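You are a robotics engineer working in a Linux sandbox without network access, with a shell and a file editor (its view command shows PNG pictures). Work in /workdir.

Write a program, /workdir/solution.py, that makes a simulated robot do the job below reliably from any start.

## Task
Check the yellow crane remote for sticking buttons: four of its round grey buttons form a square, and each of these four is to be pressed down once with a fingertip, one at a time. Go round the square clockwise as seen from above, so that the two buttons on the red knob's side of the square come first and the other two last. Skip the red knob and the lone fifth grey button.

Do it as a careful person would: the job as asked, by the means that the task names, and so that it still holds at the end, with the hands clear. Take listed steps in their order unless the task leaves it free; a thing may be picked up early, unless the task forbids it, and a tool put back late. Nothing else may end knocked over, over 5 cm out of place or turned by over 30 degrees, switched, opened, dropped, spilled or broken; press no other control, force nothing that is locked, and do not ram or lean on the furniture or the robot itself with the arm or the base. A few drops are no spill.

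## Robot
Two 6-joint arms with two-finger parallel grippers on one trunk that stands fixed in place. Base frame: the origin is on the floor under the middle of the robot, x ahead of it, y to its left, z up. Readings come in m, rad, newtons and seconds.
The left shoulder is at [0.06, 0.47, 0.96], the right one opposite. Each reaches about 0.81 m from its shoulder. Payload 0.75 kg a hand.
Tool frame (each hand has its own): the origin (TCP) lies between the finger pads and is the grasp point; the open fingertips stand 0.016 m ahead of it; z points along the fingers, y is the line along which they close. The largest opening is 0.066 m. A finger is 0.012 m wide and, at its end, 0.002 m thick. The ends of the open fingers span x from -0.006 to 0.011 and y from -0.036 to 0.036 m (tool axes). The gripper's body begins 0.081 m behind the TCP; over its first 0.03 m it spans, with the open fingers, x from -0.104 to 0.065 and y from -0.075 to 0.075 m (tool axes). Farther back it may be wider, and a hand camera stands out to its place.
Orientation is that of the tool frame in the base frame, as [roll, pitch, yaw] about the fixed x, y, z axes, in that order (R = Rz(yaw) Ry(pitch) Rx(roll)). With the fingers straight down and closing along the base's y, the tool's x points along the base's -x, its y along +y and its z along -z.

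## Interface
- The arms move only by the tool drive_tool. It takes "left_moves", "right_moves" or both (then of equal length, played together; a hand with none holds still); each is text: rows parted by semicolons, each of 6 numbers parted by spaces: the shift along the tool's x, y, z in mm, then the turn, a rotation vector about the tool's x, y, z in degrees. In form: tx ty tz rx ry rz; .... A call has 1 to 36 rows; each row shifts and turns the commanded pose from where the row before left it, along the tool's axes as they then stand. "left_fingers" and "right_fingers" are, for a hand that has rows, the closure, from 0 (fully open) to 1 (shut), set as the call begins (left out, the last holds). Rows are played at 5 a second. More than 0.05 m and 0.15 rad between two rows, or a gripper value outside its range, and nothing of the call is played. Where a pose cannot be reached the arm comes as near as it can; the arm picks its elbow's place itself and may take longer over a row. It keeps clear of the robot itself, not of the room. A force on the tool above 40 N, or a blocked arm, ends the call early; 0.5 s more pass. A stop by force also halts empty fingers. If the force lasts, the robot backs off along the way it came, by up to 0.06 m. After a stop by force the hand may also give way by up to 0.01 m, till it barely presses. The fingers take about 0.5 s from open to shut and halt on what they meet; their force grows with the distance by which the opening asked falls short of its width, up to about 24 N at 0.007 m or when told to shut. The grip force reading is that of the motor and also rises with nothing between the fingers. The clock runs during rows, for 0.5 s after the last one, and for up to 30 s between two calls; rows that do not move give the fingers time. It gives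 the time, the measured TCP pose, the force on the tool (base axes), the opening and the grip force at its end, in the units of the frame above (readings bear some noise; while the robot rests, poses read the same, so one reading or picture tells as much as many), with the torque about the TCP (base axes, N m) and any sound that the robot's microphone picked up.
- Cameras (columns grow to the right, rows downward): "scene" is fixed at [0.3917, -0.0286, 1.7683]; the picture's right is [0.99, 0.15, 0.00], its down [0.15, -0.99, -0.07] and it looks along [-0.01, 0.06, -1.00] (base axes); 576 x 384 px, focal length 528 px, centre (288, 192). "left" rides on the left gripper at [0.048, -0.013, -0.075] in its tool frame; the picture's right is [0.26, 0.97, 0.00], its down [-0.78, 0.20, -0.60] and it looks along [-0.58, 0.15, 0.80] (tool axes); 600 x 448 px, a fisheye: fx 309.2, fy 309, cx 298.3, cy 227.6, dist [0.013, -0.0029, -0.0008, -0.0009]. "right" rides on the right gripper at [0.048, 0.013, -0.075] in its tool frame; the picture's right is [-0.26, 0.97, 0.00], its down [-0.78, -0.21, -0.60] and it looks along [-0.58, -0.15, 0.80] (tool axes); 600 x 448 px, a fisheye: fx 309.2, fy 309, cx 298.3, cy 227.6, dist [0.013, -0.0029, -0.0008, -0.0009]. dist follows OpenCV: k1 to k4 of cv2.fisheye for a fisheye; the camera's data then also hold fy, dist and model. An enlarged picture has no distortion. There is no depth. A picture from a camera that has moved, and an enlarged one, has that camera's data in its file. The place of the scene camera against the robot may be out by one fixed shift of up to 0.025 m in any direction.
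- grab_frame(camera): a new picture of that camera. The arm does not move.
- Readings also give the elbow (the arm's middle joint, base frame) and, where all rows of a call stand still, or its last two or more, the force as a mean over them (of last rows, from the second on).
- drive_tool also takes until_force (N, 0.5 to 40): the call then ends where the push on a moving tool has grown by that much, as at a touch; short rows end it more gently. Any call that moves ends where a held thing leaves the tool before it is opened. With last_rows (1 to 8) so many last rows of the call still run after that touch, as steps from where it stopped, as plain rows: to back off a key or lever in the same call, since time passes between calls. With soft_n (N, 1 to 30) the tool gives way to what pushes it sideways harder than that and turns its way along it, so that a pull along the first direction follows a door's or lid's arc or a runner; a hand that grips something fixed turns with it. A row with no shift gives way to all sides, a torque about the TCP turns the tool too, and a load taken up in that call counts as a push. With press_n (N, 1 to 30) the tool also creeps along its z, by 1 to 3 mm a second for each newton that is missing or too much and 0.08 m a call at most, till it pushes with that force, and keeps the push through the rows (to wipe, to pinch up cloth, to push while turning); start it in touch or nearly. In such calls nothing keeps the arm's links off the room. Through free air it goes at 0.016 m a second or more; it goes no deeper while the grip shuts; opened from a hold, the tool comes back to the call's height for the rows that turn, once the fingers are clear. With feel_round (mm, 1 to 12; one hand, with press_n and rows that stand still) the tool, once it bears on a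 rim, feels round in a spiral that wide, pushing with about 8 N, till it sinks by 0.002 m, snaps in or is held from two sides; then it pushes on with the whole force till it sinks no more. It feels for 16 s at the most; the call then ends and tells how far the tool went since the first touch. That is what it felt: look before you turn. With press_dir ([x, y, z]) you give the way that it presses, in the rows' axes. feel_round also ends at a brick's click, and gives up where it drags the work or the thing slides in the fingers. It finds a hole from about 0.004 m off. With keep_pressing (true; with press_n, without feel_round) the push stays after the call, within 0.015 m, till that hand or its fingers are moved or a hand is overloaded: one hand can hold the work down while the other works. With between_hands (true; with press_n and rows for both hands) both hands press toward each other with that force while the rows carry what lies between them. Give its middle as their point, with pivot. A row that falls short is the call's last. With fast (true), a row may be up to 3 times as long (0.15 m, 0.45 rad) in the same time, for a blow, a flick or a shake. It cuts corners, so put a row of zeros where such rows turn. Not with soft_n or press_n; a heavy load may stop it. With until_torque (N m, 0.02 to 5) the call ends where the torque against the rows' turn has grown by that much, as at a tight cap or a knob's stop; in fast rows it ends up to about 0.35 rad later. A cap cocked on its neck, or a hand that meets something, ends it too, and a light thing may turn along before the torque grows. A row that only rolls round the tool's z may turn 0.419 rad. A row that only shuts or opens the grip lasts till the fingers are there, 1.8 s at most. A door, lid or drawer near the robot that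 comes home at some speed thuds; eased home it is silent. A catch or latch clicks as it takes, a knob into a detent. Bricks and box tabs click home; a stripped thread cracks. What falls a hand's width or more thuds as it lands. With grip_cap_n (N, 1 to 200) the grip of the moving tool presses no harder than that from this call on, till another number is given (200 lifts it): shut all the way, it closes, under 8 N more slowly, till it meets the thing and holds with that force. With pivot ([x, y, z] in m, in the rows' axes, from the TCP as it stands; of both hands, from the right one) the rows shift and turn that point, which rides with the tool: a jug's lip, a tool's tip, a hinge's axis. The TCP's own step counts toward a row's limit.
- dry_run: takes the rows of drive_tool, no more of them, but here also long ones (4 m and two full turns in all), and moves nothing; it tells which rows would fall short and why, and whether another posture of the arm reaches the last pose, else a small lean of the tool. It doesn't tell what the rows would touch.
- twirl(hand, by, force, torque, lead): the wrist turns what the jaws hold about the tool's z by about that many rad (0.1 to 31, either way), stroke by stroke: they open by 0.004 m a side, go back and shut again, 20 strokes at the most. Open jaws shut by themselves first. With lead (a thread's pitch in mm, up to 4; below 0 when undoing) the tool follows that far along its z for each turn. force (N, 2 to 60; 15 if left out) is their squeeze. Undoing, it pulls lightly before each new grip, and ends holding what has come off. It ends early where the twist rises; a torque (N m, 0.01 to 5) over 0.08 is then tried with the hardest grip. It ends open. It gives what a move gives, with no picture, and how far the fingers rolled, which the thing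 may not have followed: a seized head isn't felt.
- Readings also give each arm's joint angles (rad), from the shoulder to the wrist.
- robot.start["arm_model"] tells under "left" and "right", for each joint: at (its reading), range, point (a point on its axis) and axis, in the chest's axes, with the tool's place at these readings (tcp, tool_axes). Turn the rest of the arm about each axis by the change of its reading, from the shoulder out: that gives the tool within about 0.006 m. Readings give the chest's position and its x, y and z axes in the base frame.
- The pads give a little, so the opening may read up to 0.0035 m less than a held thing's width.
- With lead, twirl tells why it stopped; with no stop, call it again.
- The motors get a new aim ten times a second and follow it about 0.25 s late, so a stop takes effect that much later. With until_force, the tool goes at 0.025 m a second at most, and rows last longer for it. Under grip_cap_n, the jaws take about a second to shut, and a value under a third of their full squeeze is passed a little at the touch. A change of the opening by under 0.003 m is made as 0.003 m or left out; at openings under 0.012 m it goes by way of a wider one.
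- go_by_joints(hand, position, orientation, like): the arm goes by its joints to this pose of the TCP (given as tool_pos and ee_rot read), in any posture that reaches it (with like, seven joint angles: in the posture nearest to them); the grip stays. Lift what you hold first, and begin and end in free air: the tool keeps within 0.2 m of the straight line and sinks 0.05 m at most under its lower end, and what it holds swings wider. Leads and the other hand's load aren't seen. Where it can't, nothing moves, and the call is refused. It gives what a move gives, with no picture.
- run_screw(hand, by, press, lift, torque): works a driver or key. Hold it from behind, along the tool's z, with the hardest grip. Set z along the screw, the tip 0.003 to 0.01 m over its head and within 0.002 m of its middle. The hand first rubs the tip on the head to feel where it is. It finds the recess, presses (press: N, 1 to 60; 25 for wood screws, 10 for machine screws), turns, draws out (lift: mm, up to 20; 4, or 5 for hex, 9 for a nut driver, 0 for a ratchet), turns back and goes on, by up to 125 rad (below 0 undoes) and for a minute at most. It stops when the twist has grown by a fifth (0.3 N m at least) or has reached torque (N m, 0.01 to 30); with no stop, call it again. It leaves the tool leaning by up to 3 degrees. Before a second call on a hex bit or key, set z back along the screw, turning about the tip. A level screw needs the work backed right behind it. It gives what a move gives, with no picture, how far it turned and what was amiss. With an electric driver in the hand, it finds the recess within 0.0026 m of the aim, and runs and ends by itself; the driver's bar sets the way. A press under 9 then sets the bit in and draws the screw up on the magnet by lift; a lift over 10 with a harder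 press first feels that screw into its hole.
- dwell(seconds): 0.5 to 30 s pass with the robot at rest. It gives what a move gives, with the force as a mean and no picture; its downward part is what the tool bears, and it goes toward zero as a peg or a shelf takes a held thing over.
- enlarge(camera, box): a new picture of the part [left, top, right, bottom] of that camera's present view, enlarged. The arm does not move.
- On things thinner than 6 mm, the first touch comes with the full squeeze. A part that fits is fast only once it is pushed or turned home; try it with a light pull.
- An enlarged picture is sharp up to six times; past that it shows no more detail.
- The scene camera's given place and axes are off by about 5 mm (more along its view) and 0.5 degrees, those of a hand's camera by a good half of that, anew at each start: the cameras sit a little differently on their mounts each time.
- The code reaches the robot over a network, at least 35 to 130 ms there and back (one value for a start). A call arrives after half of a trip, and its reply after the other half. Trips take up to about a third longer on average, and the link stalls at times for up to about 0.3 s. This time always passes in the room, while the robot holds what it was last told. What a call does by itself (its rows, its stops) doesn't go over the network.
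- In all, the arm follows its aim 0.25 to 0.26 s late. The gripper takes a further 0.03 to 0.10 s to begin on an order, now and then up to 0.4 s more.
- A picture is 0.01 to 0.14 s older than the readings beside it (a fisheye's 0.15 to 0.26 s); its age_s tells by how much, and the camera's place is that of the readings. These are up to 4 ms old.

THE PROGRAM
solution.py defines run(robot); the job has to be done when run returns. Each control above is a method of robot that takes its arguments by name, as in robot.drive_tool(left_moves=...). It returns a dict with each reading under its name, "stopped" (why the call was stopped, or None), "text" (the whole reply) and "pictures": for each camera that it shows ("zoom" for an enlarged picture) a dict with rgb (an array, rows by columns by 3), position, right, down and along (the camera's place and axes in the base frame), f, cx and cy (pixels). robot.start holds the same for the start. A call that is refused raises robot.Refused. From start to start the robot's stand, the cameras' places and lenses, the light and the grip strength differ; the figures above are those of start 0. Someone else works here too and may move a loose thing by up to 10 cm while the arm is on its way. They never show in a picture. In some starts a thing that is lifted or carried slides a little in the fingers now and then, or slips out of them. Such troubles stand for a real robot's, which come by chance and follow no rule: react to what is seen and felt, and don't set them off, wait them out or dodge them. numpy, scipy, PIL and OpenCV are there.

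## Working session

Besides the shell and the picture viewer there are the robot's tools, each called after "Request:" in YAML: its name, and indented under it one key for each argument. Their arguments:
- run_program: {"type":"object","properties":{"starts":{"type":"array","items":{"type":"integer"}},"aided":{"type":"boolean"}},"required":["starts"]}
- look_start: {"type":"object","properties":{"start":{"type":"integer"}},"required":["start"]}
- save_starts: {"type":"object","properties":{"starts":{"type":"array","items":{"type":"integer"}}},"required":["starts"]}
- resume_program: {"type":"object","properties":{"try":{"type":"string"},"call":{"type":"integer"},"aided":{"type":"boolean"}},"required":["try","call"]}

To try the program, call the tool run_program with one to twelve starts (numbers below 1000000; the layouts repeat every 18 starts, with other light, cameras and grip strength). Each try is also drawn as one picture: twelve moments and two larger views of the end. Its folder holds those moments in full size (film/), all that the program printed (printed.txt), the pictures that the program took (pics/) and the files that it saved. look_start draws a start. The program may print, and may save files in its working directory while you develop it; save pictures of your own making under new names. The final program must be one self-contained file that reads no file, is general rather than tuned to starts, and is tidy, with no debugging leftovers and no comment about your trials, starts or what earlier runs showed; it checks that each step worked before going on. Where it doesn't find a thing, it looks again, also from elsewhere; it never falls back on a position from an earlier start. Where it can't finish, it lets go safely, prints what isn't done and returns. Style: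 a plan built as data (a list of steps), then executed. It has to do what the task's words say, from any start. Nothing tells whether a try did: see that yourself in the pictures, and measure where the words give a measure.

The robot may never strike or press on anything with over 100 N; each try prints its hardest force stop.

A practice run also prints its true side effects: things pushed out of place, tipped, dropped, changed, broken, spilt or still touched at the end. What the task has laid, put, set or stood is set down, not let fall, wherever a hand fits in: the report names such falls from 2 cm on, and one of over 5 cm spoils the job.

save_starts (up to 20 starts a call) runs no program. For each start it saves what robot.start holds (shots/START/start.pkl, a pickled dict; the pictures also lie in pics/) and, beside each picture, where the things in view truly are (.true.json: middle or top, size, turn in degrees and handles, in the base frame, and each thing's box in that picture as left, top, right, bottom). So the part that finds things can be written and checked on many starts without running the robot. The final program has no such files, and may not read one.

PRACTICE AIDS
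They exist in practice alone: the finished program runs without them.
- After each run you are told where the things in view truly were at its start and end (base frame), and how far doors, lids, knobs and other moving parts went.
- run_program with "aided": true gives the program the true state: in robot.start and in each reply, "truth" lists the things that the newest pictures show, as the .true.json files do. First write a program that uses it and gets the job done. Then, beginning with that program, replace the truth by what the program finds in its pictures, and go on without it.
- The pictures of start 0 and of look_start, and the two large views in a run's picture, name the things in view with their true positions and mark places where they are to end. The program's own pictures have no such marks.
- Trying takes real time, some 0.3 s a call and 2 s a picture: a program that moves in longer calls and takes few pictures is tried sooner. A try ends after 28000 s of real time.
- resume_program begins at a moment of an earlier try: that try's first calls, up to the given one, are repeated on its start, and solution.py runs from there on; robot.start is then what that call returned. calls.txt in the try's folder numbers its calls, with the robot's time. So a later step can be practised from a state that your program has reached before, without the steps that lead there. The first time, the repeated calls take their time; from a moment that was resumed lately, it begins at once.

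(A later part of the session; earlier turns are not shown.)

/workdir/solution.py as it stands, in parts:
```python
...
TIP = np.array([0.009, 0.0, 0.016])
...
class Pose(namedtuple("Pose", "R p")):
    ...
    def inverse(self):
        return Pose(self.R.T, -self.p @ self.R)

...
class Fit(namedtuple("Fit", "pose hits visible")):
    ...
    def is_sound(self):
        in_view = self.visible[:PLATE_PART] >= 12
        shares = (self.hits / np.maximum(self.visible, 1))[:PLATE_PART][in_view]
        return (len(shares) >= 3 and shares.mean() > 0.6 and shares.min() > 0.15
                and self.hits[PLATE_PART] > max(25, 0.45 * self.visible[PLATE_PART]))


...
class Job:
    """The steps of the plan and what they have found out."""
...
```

```bash
cd /workdir && cp solution.py dev/main.py && cat > dev/diag.py <<'EOF'


# ===== development diagnostics =====
_L = []
def _log(*a):
    _L.append(' '.join(str(x) for x in a))
np.set_printoptions(precision=1, suppress=True, linewidth=250)
_NAMES = ['up button','down button','right button','left button','horn button']
class _Proxy:
    def __init__(s, robot):
        s._r = robot; s.start = robot.start; s.Refused = robot.Refused; s.n = 0; s.truth=None
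    def drive_tool(s, **kw):
        r = s._r.drive_tool(**kw); s.n += 1
        h = 'left' if 'left_moves' in kw else 'right'
        _log(s.n, 'drive', h, 't', r['time'], 'pos', np.array(r[h+'_tool_pos'])*1000, 'F', np.array(r[h+'_force']), 'heard', r.get('heard'), 'stop', r['stopped'])
        return r
    def grab_frame(s, **kw):
        r = s._r.grab_frame(**kw); s.n += 1
        out = ''
        if 'truth' in r:
            T = {x['name']: x for x in r['truth']}
            out = ' '.join('%s=%.1f' % (n.split()[0], 1000*T['crane remote '+n].get('now', np.nan)) for n in _NAMES if 'crane remote '+n in T)
            if 'crane remote' in T:
                c = T['crane remote']
                out += ' remote %s %s' % (np.array(c.get('middle', c.get('top')))*1000, c.get('turn', c.get('turned')))
        _log(s.n, 'grab', kw['camera'], out)
        return r
_refine = refine
def refine(view, guess, tilt_doubt, reaches=(12, 8, 6, 4, 3, 2, 2), skip=None):
    f = _refine(view, guess, tilt_doubt, reaches, skip)
    d = guess.inverse() @ f.pose
    _log('    fit', f.hits, f.visible, 'share %.2f' % (f.hits.sum()/max(1,f.visible.sum())), 'sound', f.is_sound(), 'moved', d.p*1000, np.degrees(Rotation.from_matrix(d.R).as_rotvec()))
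    return f
_bd = button_depth
def button_depth(*a):
    d = _bd(*a); _log('    depth', None if d is None else round(d*1000,1)); return d
_miss = Job.miss
def _m(self, pose, button):
    m = _miss(self, pose, button); _log('    miss', button, m*1000, 'corr', self.correction*1000); return m
Job.miss = _m
_ft = find_tip
def find_tip(shots, mount):
    t = _ft(shots, mount); _log('    tip', None if t is None else (mount(t)-TIP)*1000); return t
_run = run
def run(robot):
    try:
        _run(_Proxy(robot))
    finally:
        open('diag.txt', 'w').write('\n'.join(_L)+'\n')
EOF
cat dev/main.py dev/diag.py > solution.py; python3 -c "import solution"
```

```text
(no output)
```

Request:
run_program:
  starts: [1,2,3,4,5,6]
  aided: true

```text
start 1: the program crashed; ended at 0 s after 1 calls; force stops 0; side effects: none; picture: runs/007_start1/film.png
truly, at the start (base frame, m): crane remote up button middle [0.441, 0.035, 0.971], slid to -0.0 (shut 0.0, open 0.004); crane remote down button middle [0.427, 0.061, 0.971], slid to -0.0 (shut 0.0, open 0.004); crane remote right button middle [0.467, 0.082, 0.971], slid to -0.0 (shut 0.0, open 0.004); crane remote left button middle [0.481, 0.056, 0.971], slid to -0.0 (shut 0.0, open 0.004); crane remote horn button middle [0.514, 0.09, 0.971], slid to -0.0 (shut 0.0, open 0.004); crane remote stop switch middle [0.394, 0.026, 0.979], turned to -0.0 degrees (shut 0.0, open 60.0); thread tape middle [0.43, 0.155, 0.939], turned 150.0 degrees; M16 x 30 hex bolt middle [0.45, -0.03, 0.95], turned 90.0 degrees; crane remote middle [0.46, 0.062, 0.955], turned -152.0 degrees; beam clamp middle [0.434, -0.182, 0.955], turned 131.0 degrees; paper towel middle [0.399, 0.317, 0.934], its own corners [[0.432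, 0.28, 0.934], [0.425, 0.359, 0.934], [0.366, 0.354, 0.934], [0.373, 0.275, 0.934]], 100% lying open; gas hose middle [0.524, -0.127, 0.938]; adjustable spanner middle [0.476, 0.35, 0.944], turned 100.0 degrees; beam clamp middle [0.522, -0.22, 0.955], turned 123.0 degrees; steel rod middle [0.58, 0.209, 0.934], turned -180.0 degrees; green screwdriver middle [0.615, 0.289, 0.945], turned 6.0 degrees
truly, at the end (base frame, m): crane remote up button middle [0.441, 0.035, 0.971], slid to -0.0 (shut 0.0, open 0.004); crane remote down button middle [0.427, 0.061, 0.971], slid to -0.0 (shut 0.0, open 0.004); crane remote right button middle [0.467, 0.082, 0.971], slid to -0.0 (shut 0.0, open 0.004); crane remote left button middle [0.481, 0.056, 0.971], slid to -0.0 (shut 0.0, open 0.004); crane remote horn button middle [0.514, 0.09, 0.971], slid to -0.0 (shut 0.0, open 0.004); crane remote stop switch middle [0.394, 0.026, 0.979], turned to -0.0 degrees (shut 0.0, open 60.0); thread tape middle [0.43, 0.155, 0.939], turned 150.0 degrees; M16 x 30 hex bolt middle [0.45, -0.03, 0.95], turned 90.0 degrees; crane remote middle [0.46, 0.062, 0.955], turned -152.0 degrees; beam clamp middle [0.434, -0.182, 0.955], turned 131.0 degrees; paper towel middle [0.399, 0.317, 0.934], its own corners [[0.432, 0.28, 0.934], [0.425, 0.359, 0.934], [0.366, 0.354, 0.934], [0.373, 0.275, 0.934]], 100% lying open; gas hose middle [0.524, -0.127, 0.938]; adjustable spanner middle [0.476, 0.35, 0.944], turned 100.0 degrees; beam clamp middle [0.522, -0.22, 0.955], turned 123.0 degrees; steel rod middle [0.58, 0.209, 0.934], turned -180.0 degrees; green screwdriver middle [0.615, 0.289, 0.945], turned 6.0 degrees
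truly, parts that move: crane remote up button slides from 0 (shut) to 4 (open) mm: -0 at the start, -0 to -0 on the way, -0 at the end; crane remote down button slides from 0 (shut) to 4 (open) mm: -0 at the start, -0 to -0 on the way, -0 at the end; crane remote right button slides from 0 (shut) to 4 (open) mm: -0 at the start, -0 to -0 on the way, -0 at the end; crane remote left button slides from 0 (shut) to 4 (open) mm: -0 at the start, -0 to -0 on the way, -0 at the end; crane remote horn button slides from 0 (shut) to 4 (open) mm: -0 at the start, -0 to -0 on the way, -0 at the end; crane remote stop switch turns from 0 (shut) to 60 (open) degrees: -0 at the start, -0 to -0 on the way, -0 at the end
Traceback (most recent call last):
  File "solution.py", line 619, in run
    _run(_Proxy(robot))
    ~~~~^^^^^^^^^^^^^^^
  File "solution.py", line 564, in run
    job.carry_out(*step)
    ~~~~~~~~~~~~~^^^^^^^
  File "solution.py", line 545, in carry_out
    return action(self, *arguments)
  File "solution.py", line 414, in find_remote
    for view in self.views():
                ~~~~~~~~~~^^
  File "solution.py", line 401, in views
    yield View(self.robot.grab_frame(camera="scene")["pictures"]["scene"])
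               ~~~~~~~~~~~~~~~~~~~~~^^^^^^^^^^^^^^^^
  File "solution.py", line 597, in grab_frame
    out += ' remote %s %s' % (np.array(c.get('middle', c.get('top')))*1000, c.get('turn', c.get('turned')))
                              ~~~~~~~~~~~~~~~~~~~~~~~~~~~~~~~~~~~~~~~^~~~~
TypeError: unsupported operand type(s) for *: 'NoneType' and 'int'

start 2: the program crashed; ended at 0 s after 1 calls; force stops 0; side effects: none; picture: runs/007_start2/film.png
truly, at the start (base frame, m): crane remote up button middle [0.441, -0.015, 0.971], slid to -0.0 (shut 0.0, open 0.004); crane remote down button middle [0.427, 0.011, 0.971], slid to -0.0 (shut 0.0, open 0.004); crane remote right button middle [0.467, 0.032, 0.971], slid to -0.0 (shut 0.0, open 0.004); crane remote left button middle [0.481, 0.006, 0.971], slid to -0.0 (shut 0.0, open 0.004); crane remote horn button middle [0.514, 0.04, 0.971], slid to -0.0 (shut 0.0, open 0.004); crane remote stop switch middle [0.394, -0.024, 0.979], turned to -0.0 degrees (shut 0.0, open 60.0); thread tape middle [0.43, 0.105, 0.939], turned 150.0 degrees; M16 x 30 hex bolt middle [0.45, -0.08, 0.95], turned 90.0 degrees; crane remote middle [0.46, 0.012, 0.955], turned -152.0 degrees; beam clamp middle [0.434, -0.232, 0.955], turned 131.0 degrees; paper towel middle [0.399, 0.267, 0.934], its own corners [[0.432, 0.23, 0.934], [0.425, 0.309, 0.934], [0.366, 0.304, 0.934], [0.373, 0.225, 0.934]], 100% lying open; gas hose middle [0.524, -0.177, 0.938]; adjustable spanner middle [0.476, 0.3, 0.944], turned 100.0 degrees; beam clamp middle [0.522, -0.27, 0.955], turned 123.0 degrees; green screwdriver middle [0.615, 0.239, 0.945], turned 6.0 degrees; steel rod middle [0.58, 0.159, 0.934], turned -180.0 degrees
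truly, at the end (base frame, m): crane remote up button middle [0.441, -0.015, 0.971], slid to -0.0 (shut 0.0, open 0.004); crane remote down button middle [0.427, 0.011, 0.971], slid to -0.0 (shut 0.0, open 0.004); crane remote right button middle [0.467, 0.032, 0.971], slid to -0.0 (shut 0.0, open 0.004); crane remote left button middle [0.481, 0.006, 0.971], slid to -0.0 (shut 0.0, open 0.004); crane remote horn button middle [0.514, 0.04, 0.971], slid to -0.0 (shut 0.0, open 0.004); crane remote stop switch middle [0.394, -0.024, 0.979], turned to -0.0 degrees (shut 0.0, open 60.0); thread tape middle [0.43, 0.105, 0.939], turned 150.0 degrees; M16 x 30 hex bolt middle [0.45, -0.08, 0.95], turned 90.0 degrees; crane remote middle [0.46, 0.012, 0.955], turned -152.0 degrees; beam clamp middle [0.434, -0.232, 0.955], turned 131.0 degrees; paper towel middle [0.399, 0.267, 0.934], its own corners [[0.432, 0.23, 0.934], [0.425, 0.309, 0.934], [0.366, 0.304, 0.934], [0.373, 0.225, 0.934]], 100% lying open; gas hose middle [0.524, -0.177, 0.938]; adjustable spanner middle [0.476, 0.3, 0.944], turned 100.0 degrees; beam clamp middle [0.522, -0.27, 0.955], turned 123.0 degrees; green screwdriver middle [0.615, 0.239, 0.945], turned 6.0 degrees; steel rod middle [0.58, 0.159, 0.934], turned -180.0 degrees
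truly, parts that move: crane remote up button slides from 0 (shut) to 4 (open) mm: -0 at the start, -0 to -0 on the way, -0 at the end; crane remote down button slides from 0 (shut) to 4 (open) mm: -0 at the start, -0 to -0 on the way, -0 at the end; crane remote right button slides from 0 (shut) to 4 (open) mm: -0 at the start, -0 to -0 on the way, -0 at the end; crane remote left button slides from 0 (shut) to 4 (open) mm: -0 at the start, -0 to -0 on the way, -0 at the end; crane remote horn button slides from 0 (shut) to 4 (open) mm: -0 at the start, -0 to -0 on the way, -0 at the end; crane remote stop switch turns from 0 (shut) to 60 (open) degrees: -0 at the start, -0 to -0 on the way, -0 at the end
Traceback (most recent call last):
  File "solution.py", line 619, in run
    _run(_Proxy(robot))
    ~~~~^^^^^^^^^^^^^^^
  File "solution.py", line 564, in run
    job.carry_out(*step)
    ~~~~~~~~~~~~~^^^^^^^
  File "solution.py", line 545, in carry_out
    return action(self, *arguments)
  File "solution.py", line 414, in find_remote
    for view in self.views():
                ~~~~~~~~~~^^
  File "solution.py", line 401, in views
    yield View(self.robot.grab_frame(camera="scene")["pictures"]["scene"])
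               ~~~~~~~~~~~~~~~~~~~~~^^^^^^^^^^^^^^^^
  File "solution.py", line 597, in grab_frame
    out += ' remote %s %s' % (np.array(c.get('middle', c.get('top')))*1000, c.get('turn', c.get('turned')))
                              ~~~~~~~~~~~~~~~~~~~~~~~~~~~~~~~~~~~~~~~^~~~~
TypeError: unsupported operand type(s) for *: 'NoneType' and 'int'

start 3: the program crashed; ended at 0 s after 1 calls; force stops 0; side effects: none; picture: runs/007_start3/film.png
truly, at the start (base frame, m): crane remote up button middle [0.491, -0.015, 0.971], slid to -0.0 (shut 0.0, open 0.004); crane remote down button middle [0.477, 0.011, 0.971], slid to -0.0 (shut 0.0, open 0.004); crane remote right button middle [0.517, 0.032, 0.971], slid to -0.0 (shut 0.0, open 0.004); crane remote left button middle [0.531, 0.006, 0.971], slid to -0.0 (shut 0.0, open 0.004); crane remote horn button middle [0.564, 0.04, 0.971], slid to -0.0 (shut 0.0, open 0.004); crane remote stop switch middle [0.444, -0.024, 0.979], turned to -0.0 degrees (shut 0.0, open 60.0); thread tape middle [0.48, 0.105, 0.939], turned 150.0 degrees; M16 x 30 hex bolt middle [0.5, -0.08, 0.95], turned 90.0 degrees; paper towel middle [0.449, 0.267, 0.934], its own corners [[0.482, 0.23, 0.934], [0.475, 0.309, 0.934], [0.416, 0.304, 0.934], [0.423, 0.225, 0.934]], 100% lying open; crane remote middle [0.51, 0.012, 0.955], turned -152.0 degrees; beam clamp middle [0.484, -0.232, 0.955], turned 131.0 degrees; adjustable spanner middle [0.526, 0.3, 0.944], turned 100.0 degrees; gas hose middle [0.574, -0.177, 0.938]; beam clamp middle [0.572, -0.27, 0.955], turned 123.0 degrees; green screwdriver middle [0.665, 0.239, 0.945], turned 6.0 degrees; steel rod middle [0.63, 0.159, 0.934], turned -180.0 degrees
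truly, at the end (base frame, m): crane remote up button middle [0.491, -0.015, 0.971], slid to -0.0 (shut 0.0, open 0.004); crane remote down button middle [0.477, 0.011, 0.971], slid to -0.0 (shut 0.0, open 0.004); crane remote right button middle [0.517, 0.032, 0.971], slid to -0.0 (shut 0.0, open 0.004); crane remote left button middle [0.531, 0.006, 0.971], slid to -0.0 (shut 0.0, open 0.004); crane remote horn button middle [0.564, 0.04, 0.971], slid to -0.0 (shut 0.0, open 0.004); crane remote stop switch middle [0.444, -0.024, 0.979], turned to -0.0 degrees (shut 0.0, open 60.0); thread tape middle [0.48, 0.105, 0.939], turned 150.0 degrees; M16 x 30 hex bolt middle [0.5, -0.08, 0.95], turned 90.0 degrees; paper towel middle [0.449, 0.267, 0.934], its own corners [[0.482, 0.23, 0.934], [0.475, 0.309, 0.934], [0.416, 0.304, 0.934], [0.423, 0.225, 0.934]], 100% lying open; crane remote middle [0.51, 0.012, 0.955], turned -152.0 degrees; beam clamp middle [0.484, -0.232, 0.955], turned 131.0 degrees; adjustable spanner middle [0.526, 0.3, 0.944], turned 100.0 degrees; gas hose middle [0.574, -0.177, 0.938]; beam clamp middle [0.572, -0.27, 0.955], turned 123.0 degrees; green screwdriver middle [0.665, 0.239, 0.945], turned 6.0 degrees; steel rod middle [0.63, 0.159, 0.934], turned -180.0 degrees
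truly, parts that move: crane remote up button slides from 0 (shut) to 4 (open) mm: -0 at the start, -0 to -0 on the way, -0 at the end; crane remote down button slides from 0 (shut) to 4 (open) mm: -0 at the start, -0 to -0 on the way, -0 at the end; crane remote right button slides from 0 (shut) to 4 (open) mm: -0 at the start, -0 to -0 on the way, -0 at the end; crane remote left button slides from 0 (shut) to 4 (open) mm: -0 at the start, -0 to -0 on the way, -0 at the end; crane remote horn button slides from 0 (shut) to 4 (open) mm: -0 at the start, -0 to -0 on the way, -0 at the end; crane remote stop switch turns from 0 (shut) to 60 (open) degrees: -0 at the start, -0 to -0 on the way, -0 at the end
Traceback (most recent call last):
  File "solution.py", line 619, in run
    _run(_Proxy(robot))
    ~~~~^^^^^^^^^^^^^^^
  File "solution.py", line 564, in run
    job.carry_out(*step)
    ~~~~~~~~~~~~~^^^^^^^
  File "solution.py", line 545, in carry_out
    return action(self, *arguments)
  File "solution.py", line 414, in find_remote
    for view in self.views():
                ~~~~~~~~~~^^
  File "solution.py", line 401, in views
    yield View(self.robot.grab_frame(camera="scene")["pictures"]["scene"])
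               ~~~~~~~~~~~~~~~~~~~~~^^^^^^^^^^^^^^^^
  File "solution.py", line 597, in grab_frame
    out += ' remote %s %s' % (np.array(c.get('middle', c.get('top')))*1000, c.get('turn', c.get('turned')))
                              ~~~~~~~~~~~~~~~~~~~~~~~~~~~~~~~~~~~~~~~^~~~~
TypeError: unsupported operand type(s) for *: 'NoneType' and 'int'

start 4: the program crashed; ended at 0 s after 1 calls; force stops 0; side effects: none; picture: runs/007_start4/film.png
truly, at the start (base frame, m): crane remote up button middle [0.441, 0.035, 0.971], slid to -0.0 (shut 0.0, open 0.004); crane remote down button middle [0.427, 0.061, 0.971], slid to -0.0 (shut 0.0, open 0.004); crane remote right button middle [0.467, 0.082, 0.971], slid to -0.0 (shut 0.0, open 0.004); crane remote left button middle [0.481, 0.056, 0.971], slid to -0.0 (shut 0.0, open 0.004); crane remote horn button middle [0.514, 0.09, 0.971], slid to -0.0 (shut 0.0, open 0.004); crane remote stop switch middle [0.394, 0.026, 0.979], turned to -0.0 degrees (shut 0.0, open 60.0); M16 x 30 hex bolt middle [0.45, -0.03, 0.95], turned 90.0 degrees; beam clamp middle [0.434, -0.182, 0.955], turned 131.0 degrees; thread tape middle [0.43, 0.155, 0.939], turned 150.0 degrees; crane remote middle [0.46, 0.062, 0.955], turned -152.0 degrees; paper towel middle [0.399, 0.317, 0.934], its own corners [[0.432, 0.28, 0.934], [0.425, 0.359, 0.934], [0.366, 0.354, 0.934], [0.373, 0.275, 0.934]], 100% lying open; gas hose middle [0.524, -0.127, 0.938]; adjustable spanner middle [0.476, 0.35, 0.944], turned 100.0 degrees; beam clamp middle [0.522, -0.22, 0.955], turned 123.0 degrees; green screwdriver middle [0.615, 0.289, 0.945], turned 6.0 degrees; steel rod middle [0.58, 0.209, 0.934], turned -180.0 degrees
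truly, at the end (base frame, m): crane remote up button middle [0.441, 0.035, 0.971], slid to -0.0 (shut 0.0, open 0.004); crane remote down button middle [0.427, 0.061, 0.971], slid to -0.0 (shut 0.0, open 0.004); crane remote right button middle [0.467, 0.082, 0.971], slid to -0.0 (shut 0.0, open 0.004); crane remote left button middle [0.481, 0.056, 0.971], slid to -0.0 (shut 0.0, open 0.004); crane remote horn button middle [0.514, 0.09, 0.971], slid to -0.0 (shut 0.0, open 0.004); crane remote stop switch middle [0.394, 0.026, 0.979], turned to -0.0 degrees (shut 0.0, open 60.0); M16 x 30 hex bolt middle [0.45, -0.03, 0.95], turned 90.0 degrees; beam clamp middle [0.434, -0.182, 0.955], turned 131.0 degrees; thread tape middle [0.43, 0.155, 0.939], turned 150.0 degrees; crane remote middle [0.46, 0.062, 0.955], turned -152.0 degrees; paper towel middle [0.399, 0.317, 0.934], its own corners [[0.432, 0.28, 0.934], [0.425, 0.359, 0.934], [0.366, 0.354, 0.934], [0.373, 0.275, 0.934]], 100% lying open; gas hose middle [0.524, -0.127, 0.938]; adjustable spanner middle [0.476, 0.35, 0.944], turned 100.0 degrees; beam clamp middle [0.522, -0.22, 0.955], turned 123.0 degrees; green screwdriver middle [0.615, 0.289, 0.945], turned 6.0 degrees; steel rod middle [0.58, 0.209, 0.934], turned -180.0 degrees
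truly, parts that move: crane remote up button slides from 0 (shut) to 4 (open) mm: -0 at the start, -0 to -0 on the way, -0 at the end; crane remote down button slides from 0 (shut) to 4 (open) mm: -0 at the start, -0 to -0 on the way, -0 at the end; crane remote right button slides from 0 (shut) to 4 (open) mm: -0 at the start, -0 to -0 on the way, -0 at the end; crane remote left button slides from 0 (shut) to 4 (open) mm: -0 at the start, -0 to -0 on the way, -0 at the end; crane remote horn button slides from 0 (shut) to 4 (open) mm: -0 at the start, -0 to -0 on the way, -0 at the end; crane remote stop switch turns from 0 (shut) to 60 (open) degrees: -0 at the start, -0 to -0 on the way, -0 at the end
Traceback (most recent call last):
  File "solution.py", line 619, in run
    _run(_Proxy(robot))
    ~~~~^^^^^^^^^^^^^^^
  File "solution.py", line 564, in run
    job.carry_out(*step)
    ~~~~~~~~~~~~~^^^^^^^
  File "solution.py", line 545, in carry_out
    return action(self, *arguments)
  File "solution.py", line 414, in find_remote
    for view in self.views():
                ~~~~~~~~~~^^
  File "solution.py", line 401, in views
    yield View(self.robot.grab_frame(camera="scene")["pictures"]["scene"])
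               ~~~~~~~~~~~~~~~~~~~~~^^^^^^^^^^^^^^^^
  File "solution.py", line 597, in grab_frame
    out += ' remote %s %s' % (np.array(c.get('middle', c.get('top')))*1000, c.get('turn', c.get('turned')))
                              ~~~~~~~~~~~~~~~~~~~~~~~~~~~~~~~~~~~~~~~^~~~~
TypeError: unsupported operand type(s) for *: 'NoneType' and 'int'

start 5: the program crashed; ended at 0 s after 1 calls; force stops 0; side effects: none; picture: runs/007_start5/film.png
truly, at the start (base frame, m): crane remote up button middle [0.441, -0.015, 0.971], slid to -0.0 (shut 0.0, open 0.004); crane remote down button middle [0.427, 0.011, 0.971], slid to -0.0 (shut 0.0, open 0.004); crane remote right button middle [0.467, 0.032, 0.971], slid to -0.0 (shut 0.0, open 0.004); crane remote left button middle [0.481, 0.006, 0.971], slid to -0.0 (shut 0.0, open 0.004); crane remote horn button middle [0.514, 0.04, 0.971], slid to -0.0 (shut 0.0, open 0.004); crane remote stop switch middle [0.394, -0.024, 0.979], turned to -0.0 degrees (shut 0.0, open 60.0); M16 x 30 hex bolt middle [0.45, -0.08, 0.95], turned 90.0 degrees; thread tape middle [0.43, 0.105, 0.939], turned 150.0 degrees; beam clamp middle [0.434, -0.232, 0.955], turned 131.0 degrees; crane remote middle [0.46, 0.012, 0.955], turned -152.0 degrees; paper towel middle [0.399, 0.267, 0.934], its own corners [[0.432, 0.23, 0.934], [0.425, 0.309, 0.934], [0.366, 0.304, 0.934], [0.373, 0.225, 0.934]], 100% lying open; gas hose middle [0.524, -0.177, 0.938]; adjustable spanner middle [0.476, 0.3, 0.944], turned 100.0 degrees; beam clamp middle [0.522, -0.27, 0.955], turned 123.0 degrees; green screwdriver middle [0.615, 0.239, 0.945], turned 6.0 degrees; steel rod middle [0.58, 0.159, 0.934], turned -180.0 degrees
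truly, at the end (base frame, m): crane remote up button middle [0.441, -0.015, 0.971], slid to -0.0 (shut 0.0, open 0.004); crane remote down button middle [0.427, 0.011, 0.971], slid to -0.0 (shut 0.0, open 0.004); crane remote right button middle [0.467, 0.032, 0.971], slid to -0.0 (shut 0.0, open 0.004); crane remote left button middle [0.481, 0.006, 0.971], slid to -0.0 (shut 0.0, open 0.004); crane remote horn button middle [0.514, 0.04, 0.971], slid to -0.0 (shut 0.0, open 0.004); crane remote stop switch middle [0.394, -0.024, 0.979], turned to -0.0 degrees (shut 0.0, open 60.0); M16 x 30 hex bolt middle [0.45, -0.08, 0.95], turned 90.0 degrees; thread tape middle [0.43, 0.105, 0.939], turned 150.0 degrees; beam clamp middle [0.434, -0.232, 0.955], turned 131.0 degrees; crane remote middle [0.46, 0.012, 0.955], turned -152.0 degrees; paper towel middle [0.399, 0.267, 0.934], its own corners [[0.432, 0.23, 0.934], [0.425, 0.309, 0.934], [0.366, 0.304, 0.934], [0.373, 0.225, 0.934]], 100% lying open; gas hose middle [0.524, -0.177, 0.938]; adjustable spanner middle [0.476, 0.3, 0.944], turned 100.0 degrees; beam clamp middle [0.522, -0.27, 0.955], turned 123.0 degrees; green screwdriver middle [0.615, 0.239, 0.945], turned 6.0 degrees; steel rod middle [0.58, 0.159, 0.934], turned -180.0 degrees
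truly, parts that move: crane remote up button slides from 0 (shut) to 4 (open) mm: -0 at the start, -0 to -0 on the way, -0 at the end; crane remote down button slides from 0 (shut) to 4 (open) mm: -0 at the start, -0 to -0 on the way, -0 at the end; crane remote right button slides from 0 (shut) to 4 (open) mm: -0 at the start, -0 to -0 on the way, -0 at the end; crane remote left button slides from 0 (shut) to 4 (open) mm: -0 at the start, -0 to -0 on the way, -0 at the end; crane remote horn button slides from 0 (shut) to 4 (open) mm: -0 at the start, -0 to -0 on the way, -0 at the end; crane remote stop switch turns from 0 (shut) to 60 (open) degrees: -0 at the start, -0 to -0 on the way, -0 at the end
Traceback (most recent call last):
  File "solution.py", line 619, in run
    _run(_Proxy(robot))
    ~~~~^^^^^^^^^^^^^^^
  File "solution.py", line 564, in run
    job.carry_out(*step)
    ~~~~~~~~~~~~~^^^^^^^
  File "solution.py", line 545, in carry_out
    return action(self, *arguments)
  File "solution.py", line 414, in find_remote
    for view in self.views():
                ~~~~~~~~~~^^
  File "solution.py", line 401, in views
    yield View(self.robot.grab_frame(camera="scene")["pictures"]["scene"])
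               ~~~~~~~~~~~~~~~~~~~~~^^^^^^^^^^^^^^^^
  File "solution.py", line 597, in grab_frame
    out += ' remote %s %s' % (np.array(c.get('middle', c.get('top')))*1000, c.get('turn', c.get('turned')))
                              ~~~~~~~~~~~~~~~~~~~~~~~~~~~~~~~~~~~~~~~^~~~~
TypeError: unsupported operand type(s) for *: 'NoneType' and 'int'

start 6: the program crashed; ended at 0 s after 1 calls; force stops 0; side effects: none; picture: runs/007_start6/film.png
truly, at the start (base frame, m): crane remote up button middle [0.491, -0.015, 0.971], slid to -0.0 (shut 0.0, open 0.004); crane remote down button middle [0.477, 0.011, 0.971], slid to -0.0 (shut 0.0, open 0.004); crane remote right button middle [0.517, 0.032, 0.971], slid to -0.0 (shut 0.0, open 0.004); crane remote left button middle [0.531, 0.006, 0.971], slid to -0.0 (shut 0.0, open 0.004); crane remote horn button middle [0.564, 0.04, 0.971], slid to -0.0 (shut 0.0, open 0.004); crane remote stop switch middle [0.444, -0.024, 0.979], turned to -0.0 degrees (shut 0.0, open 60.0); thread tape middle [0.48, 0.105, 0.939], turned 150.0 degrees; M16 x 30 hex bolt middle [0.5, -0.08, 0.95], turned 90.0 degrees; beam clamp middle [0.484, -0.232, 0.955], turned 131.0 degrees; paper towel middle [0.449, 0.267, 0.934], its own corners [[0.482, 0.23, 0.934], [0.475, 0.309, 0.934], [0.416, 0.304, 0.934], [0.423, 0.225, 0.934]], 100% lying open; crane remote middle [0.51, 0.012, 0.955], turned -152.0 degrees; gas hose middle [0.574, -0.177, 0.938]; adjustable spanner middle [0.526, 0.3, 0.944], turned 100.0 degrees; beam clamp middle [0.572, -0.27, 0.955], turned 123.0 degrees; green screwdriver middle [0.665, 0.239, 0.945], turned 6.0 degrees; steel rod middle [0.63, 0.159, 0.934], turned -180.0 degrees
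truly, at the end (base frame, m): crane remote up button middle [0.491, -0.015, 0.971], slid to -0.0 (shut 0.0, open 0.004); crane remote down button middle [0.477, 0.011, 0.971], slid to -0.0 (shut 0.0, open 0.004); crane remote right button middle [0.517, 0.032, 0.971], slid to -0.0 (shut 0.0, open 0.004); crane remote left button middle [0.531, 0.006, 0.971], slid to -0.0 (shut 0.0, open 0.004); crane remote horn button middle [0.564, 0.04, 0.971], slid to -0.0 (shut 0.0, open 0.004); crane remote stop switch middle [0.444, -0.024, 0.979], turned to -0.0 degrees (shut 0.0, open 60.0); thread tape middle [0.48, 0.105, 0.939], turned 150.0 degrees; M16 x 30 hex bolt middle [0.5, -0.08, 0.95], turned 90.0 degrees; beam clamp middle [0.484, -0.232, 0.955], turned 131.0 degrees; paper towel middle [0.449, 0.267, 0.934], its own corners [[0.482, 0.23, 0.934], [0.475, 0.309, 0.934], [0.416, 0.304, 0.934], [0.423, 0.225, 0.934]], 100% lying open; crane remote middle [0.51, 0.012, 0.955], turned -152.0 degrees; gas hose middle [0.574, -0.177, 0.938]; adjustable spanner middle [0.526, 0.3, 0.944], turned 100.0 degrees; beam clamp middle [0.572, -0.27, 0.955], turned 123.0 degrees; green screwdriver middle [0.665, 0.239, 0.945], turned 6.0 degrees; steel rod middle [0.63, 0.159, 0.934], turned -180.0 degrees
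truly, parts that move: crane remote up button slides from 0 (shut) to 4 (open) mm: -0 at the start, -0 to -0 on the way, -0 at the end; crane remote down button slides from 0 (shut) to 4 (open) mm: -0 at the start, -0 to -0 on the way, -0 at the end; crane remote right button slides from 0 (shut) to 4 (open) mm: -0 at the start, -0 to -0 on the way, -0 at the end; crane remote left button slides from 0 (shut) to 4 (open) mm: -0 at the start, -0 to -0 on the way, -0 at the end; crane remote horn button slides from 0 (shut) to 4 (open) mm: -0 at the start, -0 to -0 on the way, -0 at the end; crane remote stop switch turns from 0 (shut) to 60 (open) degrees: -0 at the start, -0 to -0 on the way, -0 at the end
Traceback (most recent call last):
  File "solution.py", line 619, in run
    _run(_Proxy(robot))
    ~~~~^^^^^^^^^^^^^^^
  File "solution.py", line 564, in run
    job.carry_out(*step)
    ~~~~~~~~~~~~~^^^^^^^
  File "solution.py", line 545, in carry_out
    return action(self, *arguments)
  File "solution.py", line 414, in find_remote
    for view in self.views():
                ~~~~~~~~~~^^
  File "solution.py", line 401, in views
    yield View(self.robot.grab_frame(camera="scene")["pictures"]["scene"])
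               ~~~~~~~~~~~~~~~~~~~~~^^^^^^^^^^^^^^^^
  File "solution.py", line 597, in grab_frame
    out += ' remote %s %s' % (np.array(c.get('middle', c.get('top')))*1000, c.get('turn', c.get('turned')))
                              ~~~~~~~~~~~~~~~~~~~~~~~~~~~~~~~~~~~~~~~^~~~~
TypeError: unsupported operand type(s) for *: 'NoneType' and 'int'
```

```bash
cd /workdir && python3 - <<'EOF'
import pickle
L=pickle.load(open('runs/005_start0/log.pkl','rb'))
for tag,r in L:
    if 'truth' in r:
        for x in r['truth']:
            if 'crane' in x['name']: print(x)
        break
EOF
```

```text
{'name': 'crane remote up button', 'centre': [0.491, -0.015, 0.971], 'handles': [[0.491, -0.015, 0.974]], 'moves': 'slides', 'axis': [0.0, 0.0, -1.0], 'now': -0.0, 'shut_open': [0.0, 0.004]}
{'name': 'crane remote down button', 'centre': [0.477, 0.011, 0.971], 'handles': [[0.477, 0.011, 0.974]], 'moves': 'slides', 'axis': [0.0, 0.0, -1.0], 'now': -0.0, 'shut_open': [0.0, 0.004]}
{'name': 'crane remote right button', 'centre': [0.517, 0.032, 0.971], 'handles': [[0.517, 0.032, 0.974]], 'moves': 'slides', 'axis': [0.0, 0.0, -1.0], 'now': -0.0, 'shut_open': [0.0, 0.004]}
{'name': 'crane remote left button', 'centre': [0.531, 0.006, 0.971], 'handles': [[0.531, 0.006, 0.974]], 'moves': 'slides', 'axis': [0.0, 0.0, -1.0], 'now': -0.0, 'shut_open': [0.0, 0.004]}
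{'name': 'crane remote horn button', 'centre': [0.564, 0.04, 0.971], 'handles': [[0.564, 0.04, 0.974]], 'moves': 'slides', 'axis': [0.0, 0.0, -1.0], 'now': -0.0, 'shut_open': [0.0, 0.004]}
{'name': 'crane remote stop switch', 'centre': [0.444, -0.024, 0.979], 'handles': [[0.444, -0.024, 0.982]], 'moves': 'turns', 'axis': [0.0, 0.0, -1.0], 'pivot': [0.444, -0.024, 0.97], 'now': -0.0, 'shut_open': [0.0, 60.0]}
{'name': 'crane remote', 'centre': [0.51, 0.012, 0.955], 'size': [0.206, 0.08, 0.05], 'yaw': -152.0, 'tilt': 0, 'foot_top_z': [0.93, 0.98]}
```

```bash
cd /workdir && python3 - <<'EOF'
s=open('dev/diag.py').read()
s=s.replace("""np.array(c.get('middle', c.get('top')))*1000, c.get('turn', c.get('turned')))""","""np.array(c['centre'])*1000, c.get('yaw'))""")
open('dev/diag.py','w').write(s)
EOF
cat dev/main.py dev/diag.py > solution.py
```

```text
(no output)
```

Request:
run_program:
  starts: [1]
  aided: true

```text
start 1: the program ran to its end; ended at 44 s after 40 calls; force stops 0; side effects: none; picture: runs/008_start1/film.png
truly, at the start (base frame, m): crane remote up button middle [0.441, 0.035, 0.971], slid to -0.0 (shut 0.0, open 0.004); crane remote down button middle [0.427, 0.061, 0.971], slid to -0.0 (shut 0.0, open 0.004); crane remote right button middle [0.467, 0.082, 0.971], slid to -0.0 (shut 0.0, open 0.004); crane remote left button middle [0.481, 0.056, 0.971], slid to -0.0 (shut 0.0, open 0.004); crane remote horn button middle [0.514, 0.09, 0.971], slid to -0.0 (shut 0.0, open 0.004); crane remote stop switch middle [0.394, 0.026, 0.979], turned to -0.0 degrees (shut 0.0, open 60.0); thread tape middle [0.43, 0.155, 0.939], turned 150.0 degrees; M16 x 30 hex bolt middle [0.45, -0.03, 0.95], turned 90.0 degrees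; crane remote middle [0.46, 0.062, 0.955], turned -152.0 degrees; beam clamp middle [0.434, -0.182, 0.955], turned 131.0 degrees; paper towel middle [0.399, 0.317, 0.934], its own corners [[0.432, 0.28, 0.934], [0.425, 0.359, 0.934], [0.366, 0.354, 0.934], [0.373, 0.275, 0.934]], 100% lying open; gas hose middle [0.524, -0.127, 0.938]; adjustable spanner middle [0.476, 0.35, 0.944], turned 100.0 degrees; beam clamp middle [0.522, -0.22, 0.955], turned 123.0 degrees; steel rod middle [0.58, 0.209, 0.934], turned -180.0 degrees; green screwdriver middle [0.615, 0.289, 0.945], turned 6.0 degrees
truly, at the end (base frame, m): crane remote up button middle [0.442, 0.034, 0.971], slid to -0.0 (shut 0.0, open 0.004); crane remote down button middle [0.428, 0.06, 0.971], slid to -0.0 (shut 0.0, open 0.004); crane remote right button middle [0.468, 0.081, 0.971], slid to -0.0 (shut 0.0, open 0.004); crane remote left button middle [0.482, 0.055, 0.971], slid to -0.0 (shut 0.0, open 0.004); crane remote horn button middle [0.515, 0.089, 0.971], slid to -0.0 (shut 0.0, open 0.004); crane remote stop switch middle [0.394, 0.026, 0.979], turned to 0.0 degrees (shut 0.0, open 60.0); paper towel middle [0.399, 0.317, 0.934], its own corners [[0.432, 0.28, 0.934], [0.425, 0.359, 0.934], [0.366, 0.354, 0.934], [0.373, 0.275, 0.934]], 100% lying open; beam clamp middle [0.434, -0.182, 0.955], turned 131.0 degrees; thread tape middle [0.43, 0.155, 0.939], turned 150.0 degrees; M16 x 30 hex bolt middle [0.45, -0.03, 0.95], turned 90.0 degrees; beam clamp middle [0.522, -0.22, 0.955], turned 123.0 degrees; green screwdriver middle [0.615, 0.289, 0.945], turned 6.0 degrees; gas hose middle [0.524, -0.127, 0.938]; crane remote middle [0.461, 0.061, 0.955], turned -152.0 degrees; steel rod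 middle [0.58, 0.209, 0.934], turned -180.0 degrees; steel rod middle [0.59, 0.189, 0.934], turned 180.0 degrees
truly, parts that move: crane remote up button slides from 0 (shut) to 4 (open) mm: -0 at the start, -0 to 4 on the way, -0 at the end; crane remote down button slides from 0 (shut) to 4 (open) mm: -0 at the start, -0 to 4 on the way, -0 at the end; crane remote right button slides from 0 (shut) to 4 (open) mm: -0 at the start, -0 to 4 on the way, -0 at the end; crane remote left button slides from 0 (shut) to 4 (open) mm: -0 at the start, -0 to 4 on the way, -0 at the end; crane remote horn button slides from 0 (shut) to 4 (open) mm: -0 at the start, -0 to -0 on the way, -0 at the end; crane remote stop switch turns from 0 (shut) to 60 (open) degrees: -0 at the start, -0 to -0 on the way, 0 at the end
Button 1 went 4.0 mm down and clicked.
Button 1 came back up.
Button 2 went 3.9 mm down and clicked.
Button 2 came back up.
Button 3 went 3.8 mm down and clicked.
Button 3 came back up.
Button 4 went 4.0 mm down and clicked.
Button 4 came back up.
Each of the four buttons was pressed once, clockwise.
```

```bash
cd /workdir && cat runs/008_start1/diag.txt
```

```text
1 grab scene up=-0.0 down=-0.0 right=-0.0 left=-0.0 horn=-0.0 remote [460.  62. 955.] -152.0
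    fit [ 40  40  40  40  39  31 124] [ 40  40  40  40  40  40 124] share 0.97 sound True moved [ -1.6  -0.4 -19.3] [0.1 0.1 0.5]
    fit [ 40  40  40  40  39  31 124] [ 40  40  40  40  40  40 124] share 0.97 sound True moved [3.  1.4 3.9] [0.1 0.1 0.5]
    fit [ 40  40  40  40  39  31 124] [ 40  40  40  40  40  40 124] share 0.97 sound True moved [ -1.7  -3.3 -19.3] [ 0.1  0.1 -1.9]
    fit [ 40  40  40  40  39  31 124] [ 40  40  40  40  40  40 124] share 0.97 sound True moved [ -6.1  -2.  -41.7] [0.1 0.1 0.5]
    fit [ 40  40  40  40  39  31 124] [ 40  40  40  40  40  40 124] share 0.97 sound True moved [ 2.9 -1.7  3.9] [ 0.1  0.1 -2. ]
    fit [ 40  40  40  40  39  31 124] [ 40  40  40  40  40  40 124] share 0.97 sound True moved [ -6.2  -4.8 -41.7] [ 0.1  0.1 -2. ]
2 drive right t 2.6 pos [ 282.1 -190.8 1154.5] F [10.6 14.9 13. ] heard None stop None
3 drive left t 5.3 pos [ 436.5   98.  1100.7] F [-9.3  7.2 -3.4] heard None stop None
4 grab left up=-0.0 down=-0.0 right=-0.0 left=-0.0 horn=-0.0 remote [460.  62. 955.] -152.0
5 drive left t 7.4 pos [ 437.5   98.  1099.9] F [-5.3  6.8 -1.8] heard None stop None
6 grab left up=-0.0 down=-0.0 right=-0.0 left=-0.0 horn=-0.0 remote [460.  62. 955.] -152.0
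    tip [-5.   1.5  1.2]
7 grab left up=-0.0 down=-0.0 right=-0.0 left=-0.0 horn=-0.0 remote [460.  62. 955.] -152.0
    fit [ 22  25  25  22  24  35 110] [ 24  25  25  24  24  40 118] share 0.94 sound True moved [ 0.9 -1.   1.3] [ 0.5  0.4 -1.1]
    fit [ 22  25  25  22  24  35 110] [ 24  25  25  24  24  40 118] share 0.94 sound True moved [-0.1 -1.6 -3.9] [0.5 0.4 1.4]
    fit [ 23  25  25  23  24  35 110] [ 24  25  25  24  24  40 118] share 0.95 sound True moved [-0.2 -4.6 -4. ] [ 0.5  0.4 -1.1]
    fit [ 23  25  25  23  24  35 110] [ 24  25  25  24  24  40 118] share 0.95 sound True moved [0.9 2.  1.3] [0.5 0.4 1.4]
    fit [ 22  25  25  23  24  35 110] [ 24  25  25  24  24  40 118] share 0.94 sound True moved [2.2 2.6 6.7] [ 0.5  0.4 -1.1]
    fit [ 23  25  25  23  24  35 110] [ 24  25  25  24  24  40 118] share 0.95 sound True moved [-1.1 -5.1 -9. ] [0.5 0.5 1.4]
8 drive left t 10.6 pos [ 443.8   37.7 1018.5] F [ 2.8 -4.   7.4] heard None stop None
9 grab left up=-0.0 down=-0.0 right=-0.0 left=-0.0 horn=-0.0 remote [460.  62. 955.] -152.0
    fit [ 18  26  24  20  20  30 107] [ 24  27  24  24  23  33 117] share 0.90 sound True moved [-0.5 -0.5  0.8] [-0.1 -0.2 -0. ]
    miss 0 [ 1.4  0.9 29.2] corr [0. 0. 0.]
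10 drive left t 12.3 pos [443.5  37.7 996.1] F [ 3.4 -5.3  6.9] heard None stop None
11 grab left up=-0.0 down=-0.0 right=-0.0 left=-0.0 horn=-0.0 remote [460.  62. 955.] -152.0
    fit [  0  23  22  19  18  34 110] [  0  25  24  23  23  37 121] share 0.89 sound True moved [ 0.2  0.  -0.3] [ 0.1  0.1 -0. ]
    miss 0 [1.  1.1 7.1] corr [0. 0. 0.]
12 drive left t 14.1 pos [444.4  36.7 987.9] F [ 6.7 -7.3 13.3] heard click stop None
13 grab left up=4.0 down=-0.0 right=-0.0 left=-0.0 horn=-0.0 remote [460.  62. 955.] -152.0
    fit [  0  17  21   8  14  35 102] [  0  25  24  11  23  37 110] share 0.86 sound True moved [ 0.  -0.6  0.6] [ 0.   0.  -0.1]
    depth 4.0
14 drive left t 15.9 pos [ 443.    38.9 1013. ] F [-11.7  14.   -8.3] heard None stop None
15 grab left up=-0.0 down=-0.0 right=-0.0 left=-0.0 horn=-0.0 remote [460.  62. 955.] -152.0
    fit [ 19  25  23  21  17  34 109] [ 24  27  24  23  23  37 120] share 0.89 sound True moved [-0.   0.4 -0.1] [-0.  -0.1  0.2]
    depth 0.1
16 drive left t 18.6 pos [ 428.    61.8 1019.6] F [ 1.6 -4.1  7.7] heard None stop None
17 grab left up=-0.0 down=-0.0 right=-0.0 left=-0.0 horn=-0.0 remote [460.  62. 955.] -152.0
    fit [ 19  25  24  12  20  33 105] [ 24  25  24  15  23  36 118] share 0.90 sound True moved [ 0.3 -0.  -0.7] [-0.1  0.1 -0.1]
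    miss 1 [-1.4 -0.2 30.3] corr [0. 0. 0.]
18 drive left t 20.3 pos [427.8  61.5 998. ] F [ 2.9 -3.6  7.1] heard None stop None
19 grab left up=-0.0 down=-0.0 right=-0.0 left=-0.0 horn=-0.0 remote [460.  62. 955.] -152.0
    fit [ 1  0 24  0 16 28 85] [ 3  0 24  0 23 31 88] share 0.91 sound True moved [ 0.1 -0.3  0.1] [ 0.   0.1 -0.1]
    miss 1 [-1.6 -0.1  8.6] corr [0. 0. 0.]
20 drive left t 22.1 pos [428.6  60.6 987.8] F [ 2.5 -3.6 11.4] heard click stop None
21 grab left up=-0.0 down=4.0 right=-0.0 left=-0.0 horn=-0.0 remote [460.  62. 955.] -152.0
    fit [ 0  0 16  0  6 19 77] [ 0  0 17  0 14 28 81] share 0.84 sound True moved [ 0.1 -0.3  0.4] [-0.  0. -0.]
    depth 3.9
22 drive left t 24.0 pos [ 427.1   63.3 1009. ] F [-8.9  7.4 -9. ] heard None stop None
23 grab left up=-0.0 down=-0.0 right=-0.0 left=-0.0 horn=-0.0 remote [460.  62. 955.] -152.0
    fit [ 5 22 24  5 18 32 91] [ 7 25 24  5 23 34 95] share 0.92 sound True moved [-0.1  0.6 -0.1] [ 0.1 -0.1  0.1]
    depth 0.1
24 drive left t 26.6 pos [ 467.7   84.7 1019.4] F [ 3.3 -4.1  7.8] heard None stop None
25 grab left up=-0.0 down=-0.0 right=-0.0 left=-0.0 horn=-0.0 remote [460.  62. 955.] -152.0
    fit [18 15 22 20 23 33 98] [ 24  21  25  23  24  37 111] share 0.86 sound True moved [-0.3 -0.6 -0.1] [ 0.1  0.2 -0.2]
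    miss 2 [-0.4  1.8 30.5] corr [0. 0. 0.]
26 drive left t 28.3 pos [468.3  84.4 997.2] F [ 2.6 -3.   7.3] heard None stop None
27 grab left up=-0.0 down=-0.0 right=-0.0 left=-0.0 horn=-0.0 remote [460.  62. 955.] -152.0
    fit [13  7  0  1  8 23 80] [24 18  0  3  8 29 96] share 0.74 sound False moved [-0.1 -0.1  0.4] [ 0.  -0.1  0. ]
    miss 2 [0.3 0.9 7.8] corr [0. 0. 0.]
28 drive left t 30.1 pos [469.2  83.5 987.5] F [ 9.1 -9.8 14.8] heard click stop None
29 grab left up=-0.0 down=-0.0 right=4.0 left=-0.0 horn=-0.0 remote [460.  61. 955.] -152.0
    fit [15  5  0  0  3 16 72] [24 16  0  0  3 17 91] share 0.74 sound True moved [ 0.1 -0.8 -0. ] [-0.  -0.1 -0.1]
    depth 3.8
30 drive left t 32.0 pos [ 466.8   85.6 1010.5] F [-10.7  10.5  -8.1] heard None stop None
31 grab left up=-0.0 down=-0.0 right=-0.0 left=-0.0 horn=-0.0 remote [460.  61. 955.] -152.0
    fit [14 12 19  5 15 32 92] [ 24  21  24   8  18  33 103] share 0.82 sound True moved [ 0.3  0.2 -0.3] [0.2 0.1 0. ]
    depth 0.1
32 drive left t 34.5 pos [ 483.2   58.4 1017.8] F [ 2.5 -2.1  7.2] heard None stop None
33 grab left up=-0.0 down=-0.0 right=-0.0 left=-0.0 horn=-0.0 remote [460.  61. 955.] -152.0
    fit [13 20 25 21 23 23 87] [21 20 26 25 24 23 97] share 0.90 sound True moved [-0.4  0.3  0.4] [-0.4 -0.   0. ]
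    miss 3 [ 0.7  1.5 28.7] corr [0. 0. 0.]
34 drive left t 36.1 pos [483.8  57.6 998.3] F [ 3.7 -4.2  8. ] heard None stop None
35 grab left up=-0.0 down=-0.0 right=-0.0 left=-0.0 horn=-0.0 remote [460.  61. 955.] -152.0
    fit [13 17 22  0 19 22 89] [ 25  20  25   0  23  23 102] share 0.83 sound True moved [-0.3  0.1  0. ] [-0.  -0.1  0. ]
    miss 3 [1.2 0.6 8.8] corr [0. 0. 0.]
36 drive left t 37.9 pos [484.1  57.2 987.3] F [11.4 -9.7 15.5] heard click stop None
37 grab left up=-0.0 down=-0.0 right=-0.0 left=4.0 horn=-0.0 remote [461.  61. 955.] -152.0
    fit [15 12 18  0 19 17 83] [25 21 25  0 23 17 91] share 0.81 sound True moved [ 0.5 -1.   0.2] [ 0.1 -0.  -0.1]
    depth 4.0
38 drive left t 39.8 pos [ 482.2   59.1 1016.1] F [-15.7  16.   -9.5] heard None stop None
39 grab left up=-0.0 down=-0.0 right=-0.0 left=-0.0 horn=-0.0 remote [461.  61. 955.] -152.0
    fit [15 21 24 19 22 25 87] [22 21 26 24 24 26 98] share 0.88 sound True moved [-0.   0.5  0. ] [-0.1  0.1  0. ]
    depth 0.1
40 drive left t 43.7 pos [ 317.   281.4 1155.3] F [ 11.9 -10.1   9.6] heard None stop None
```

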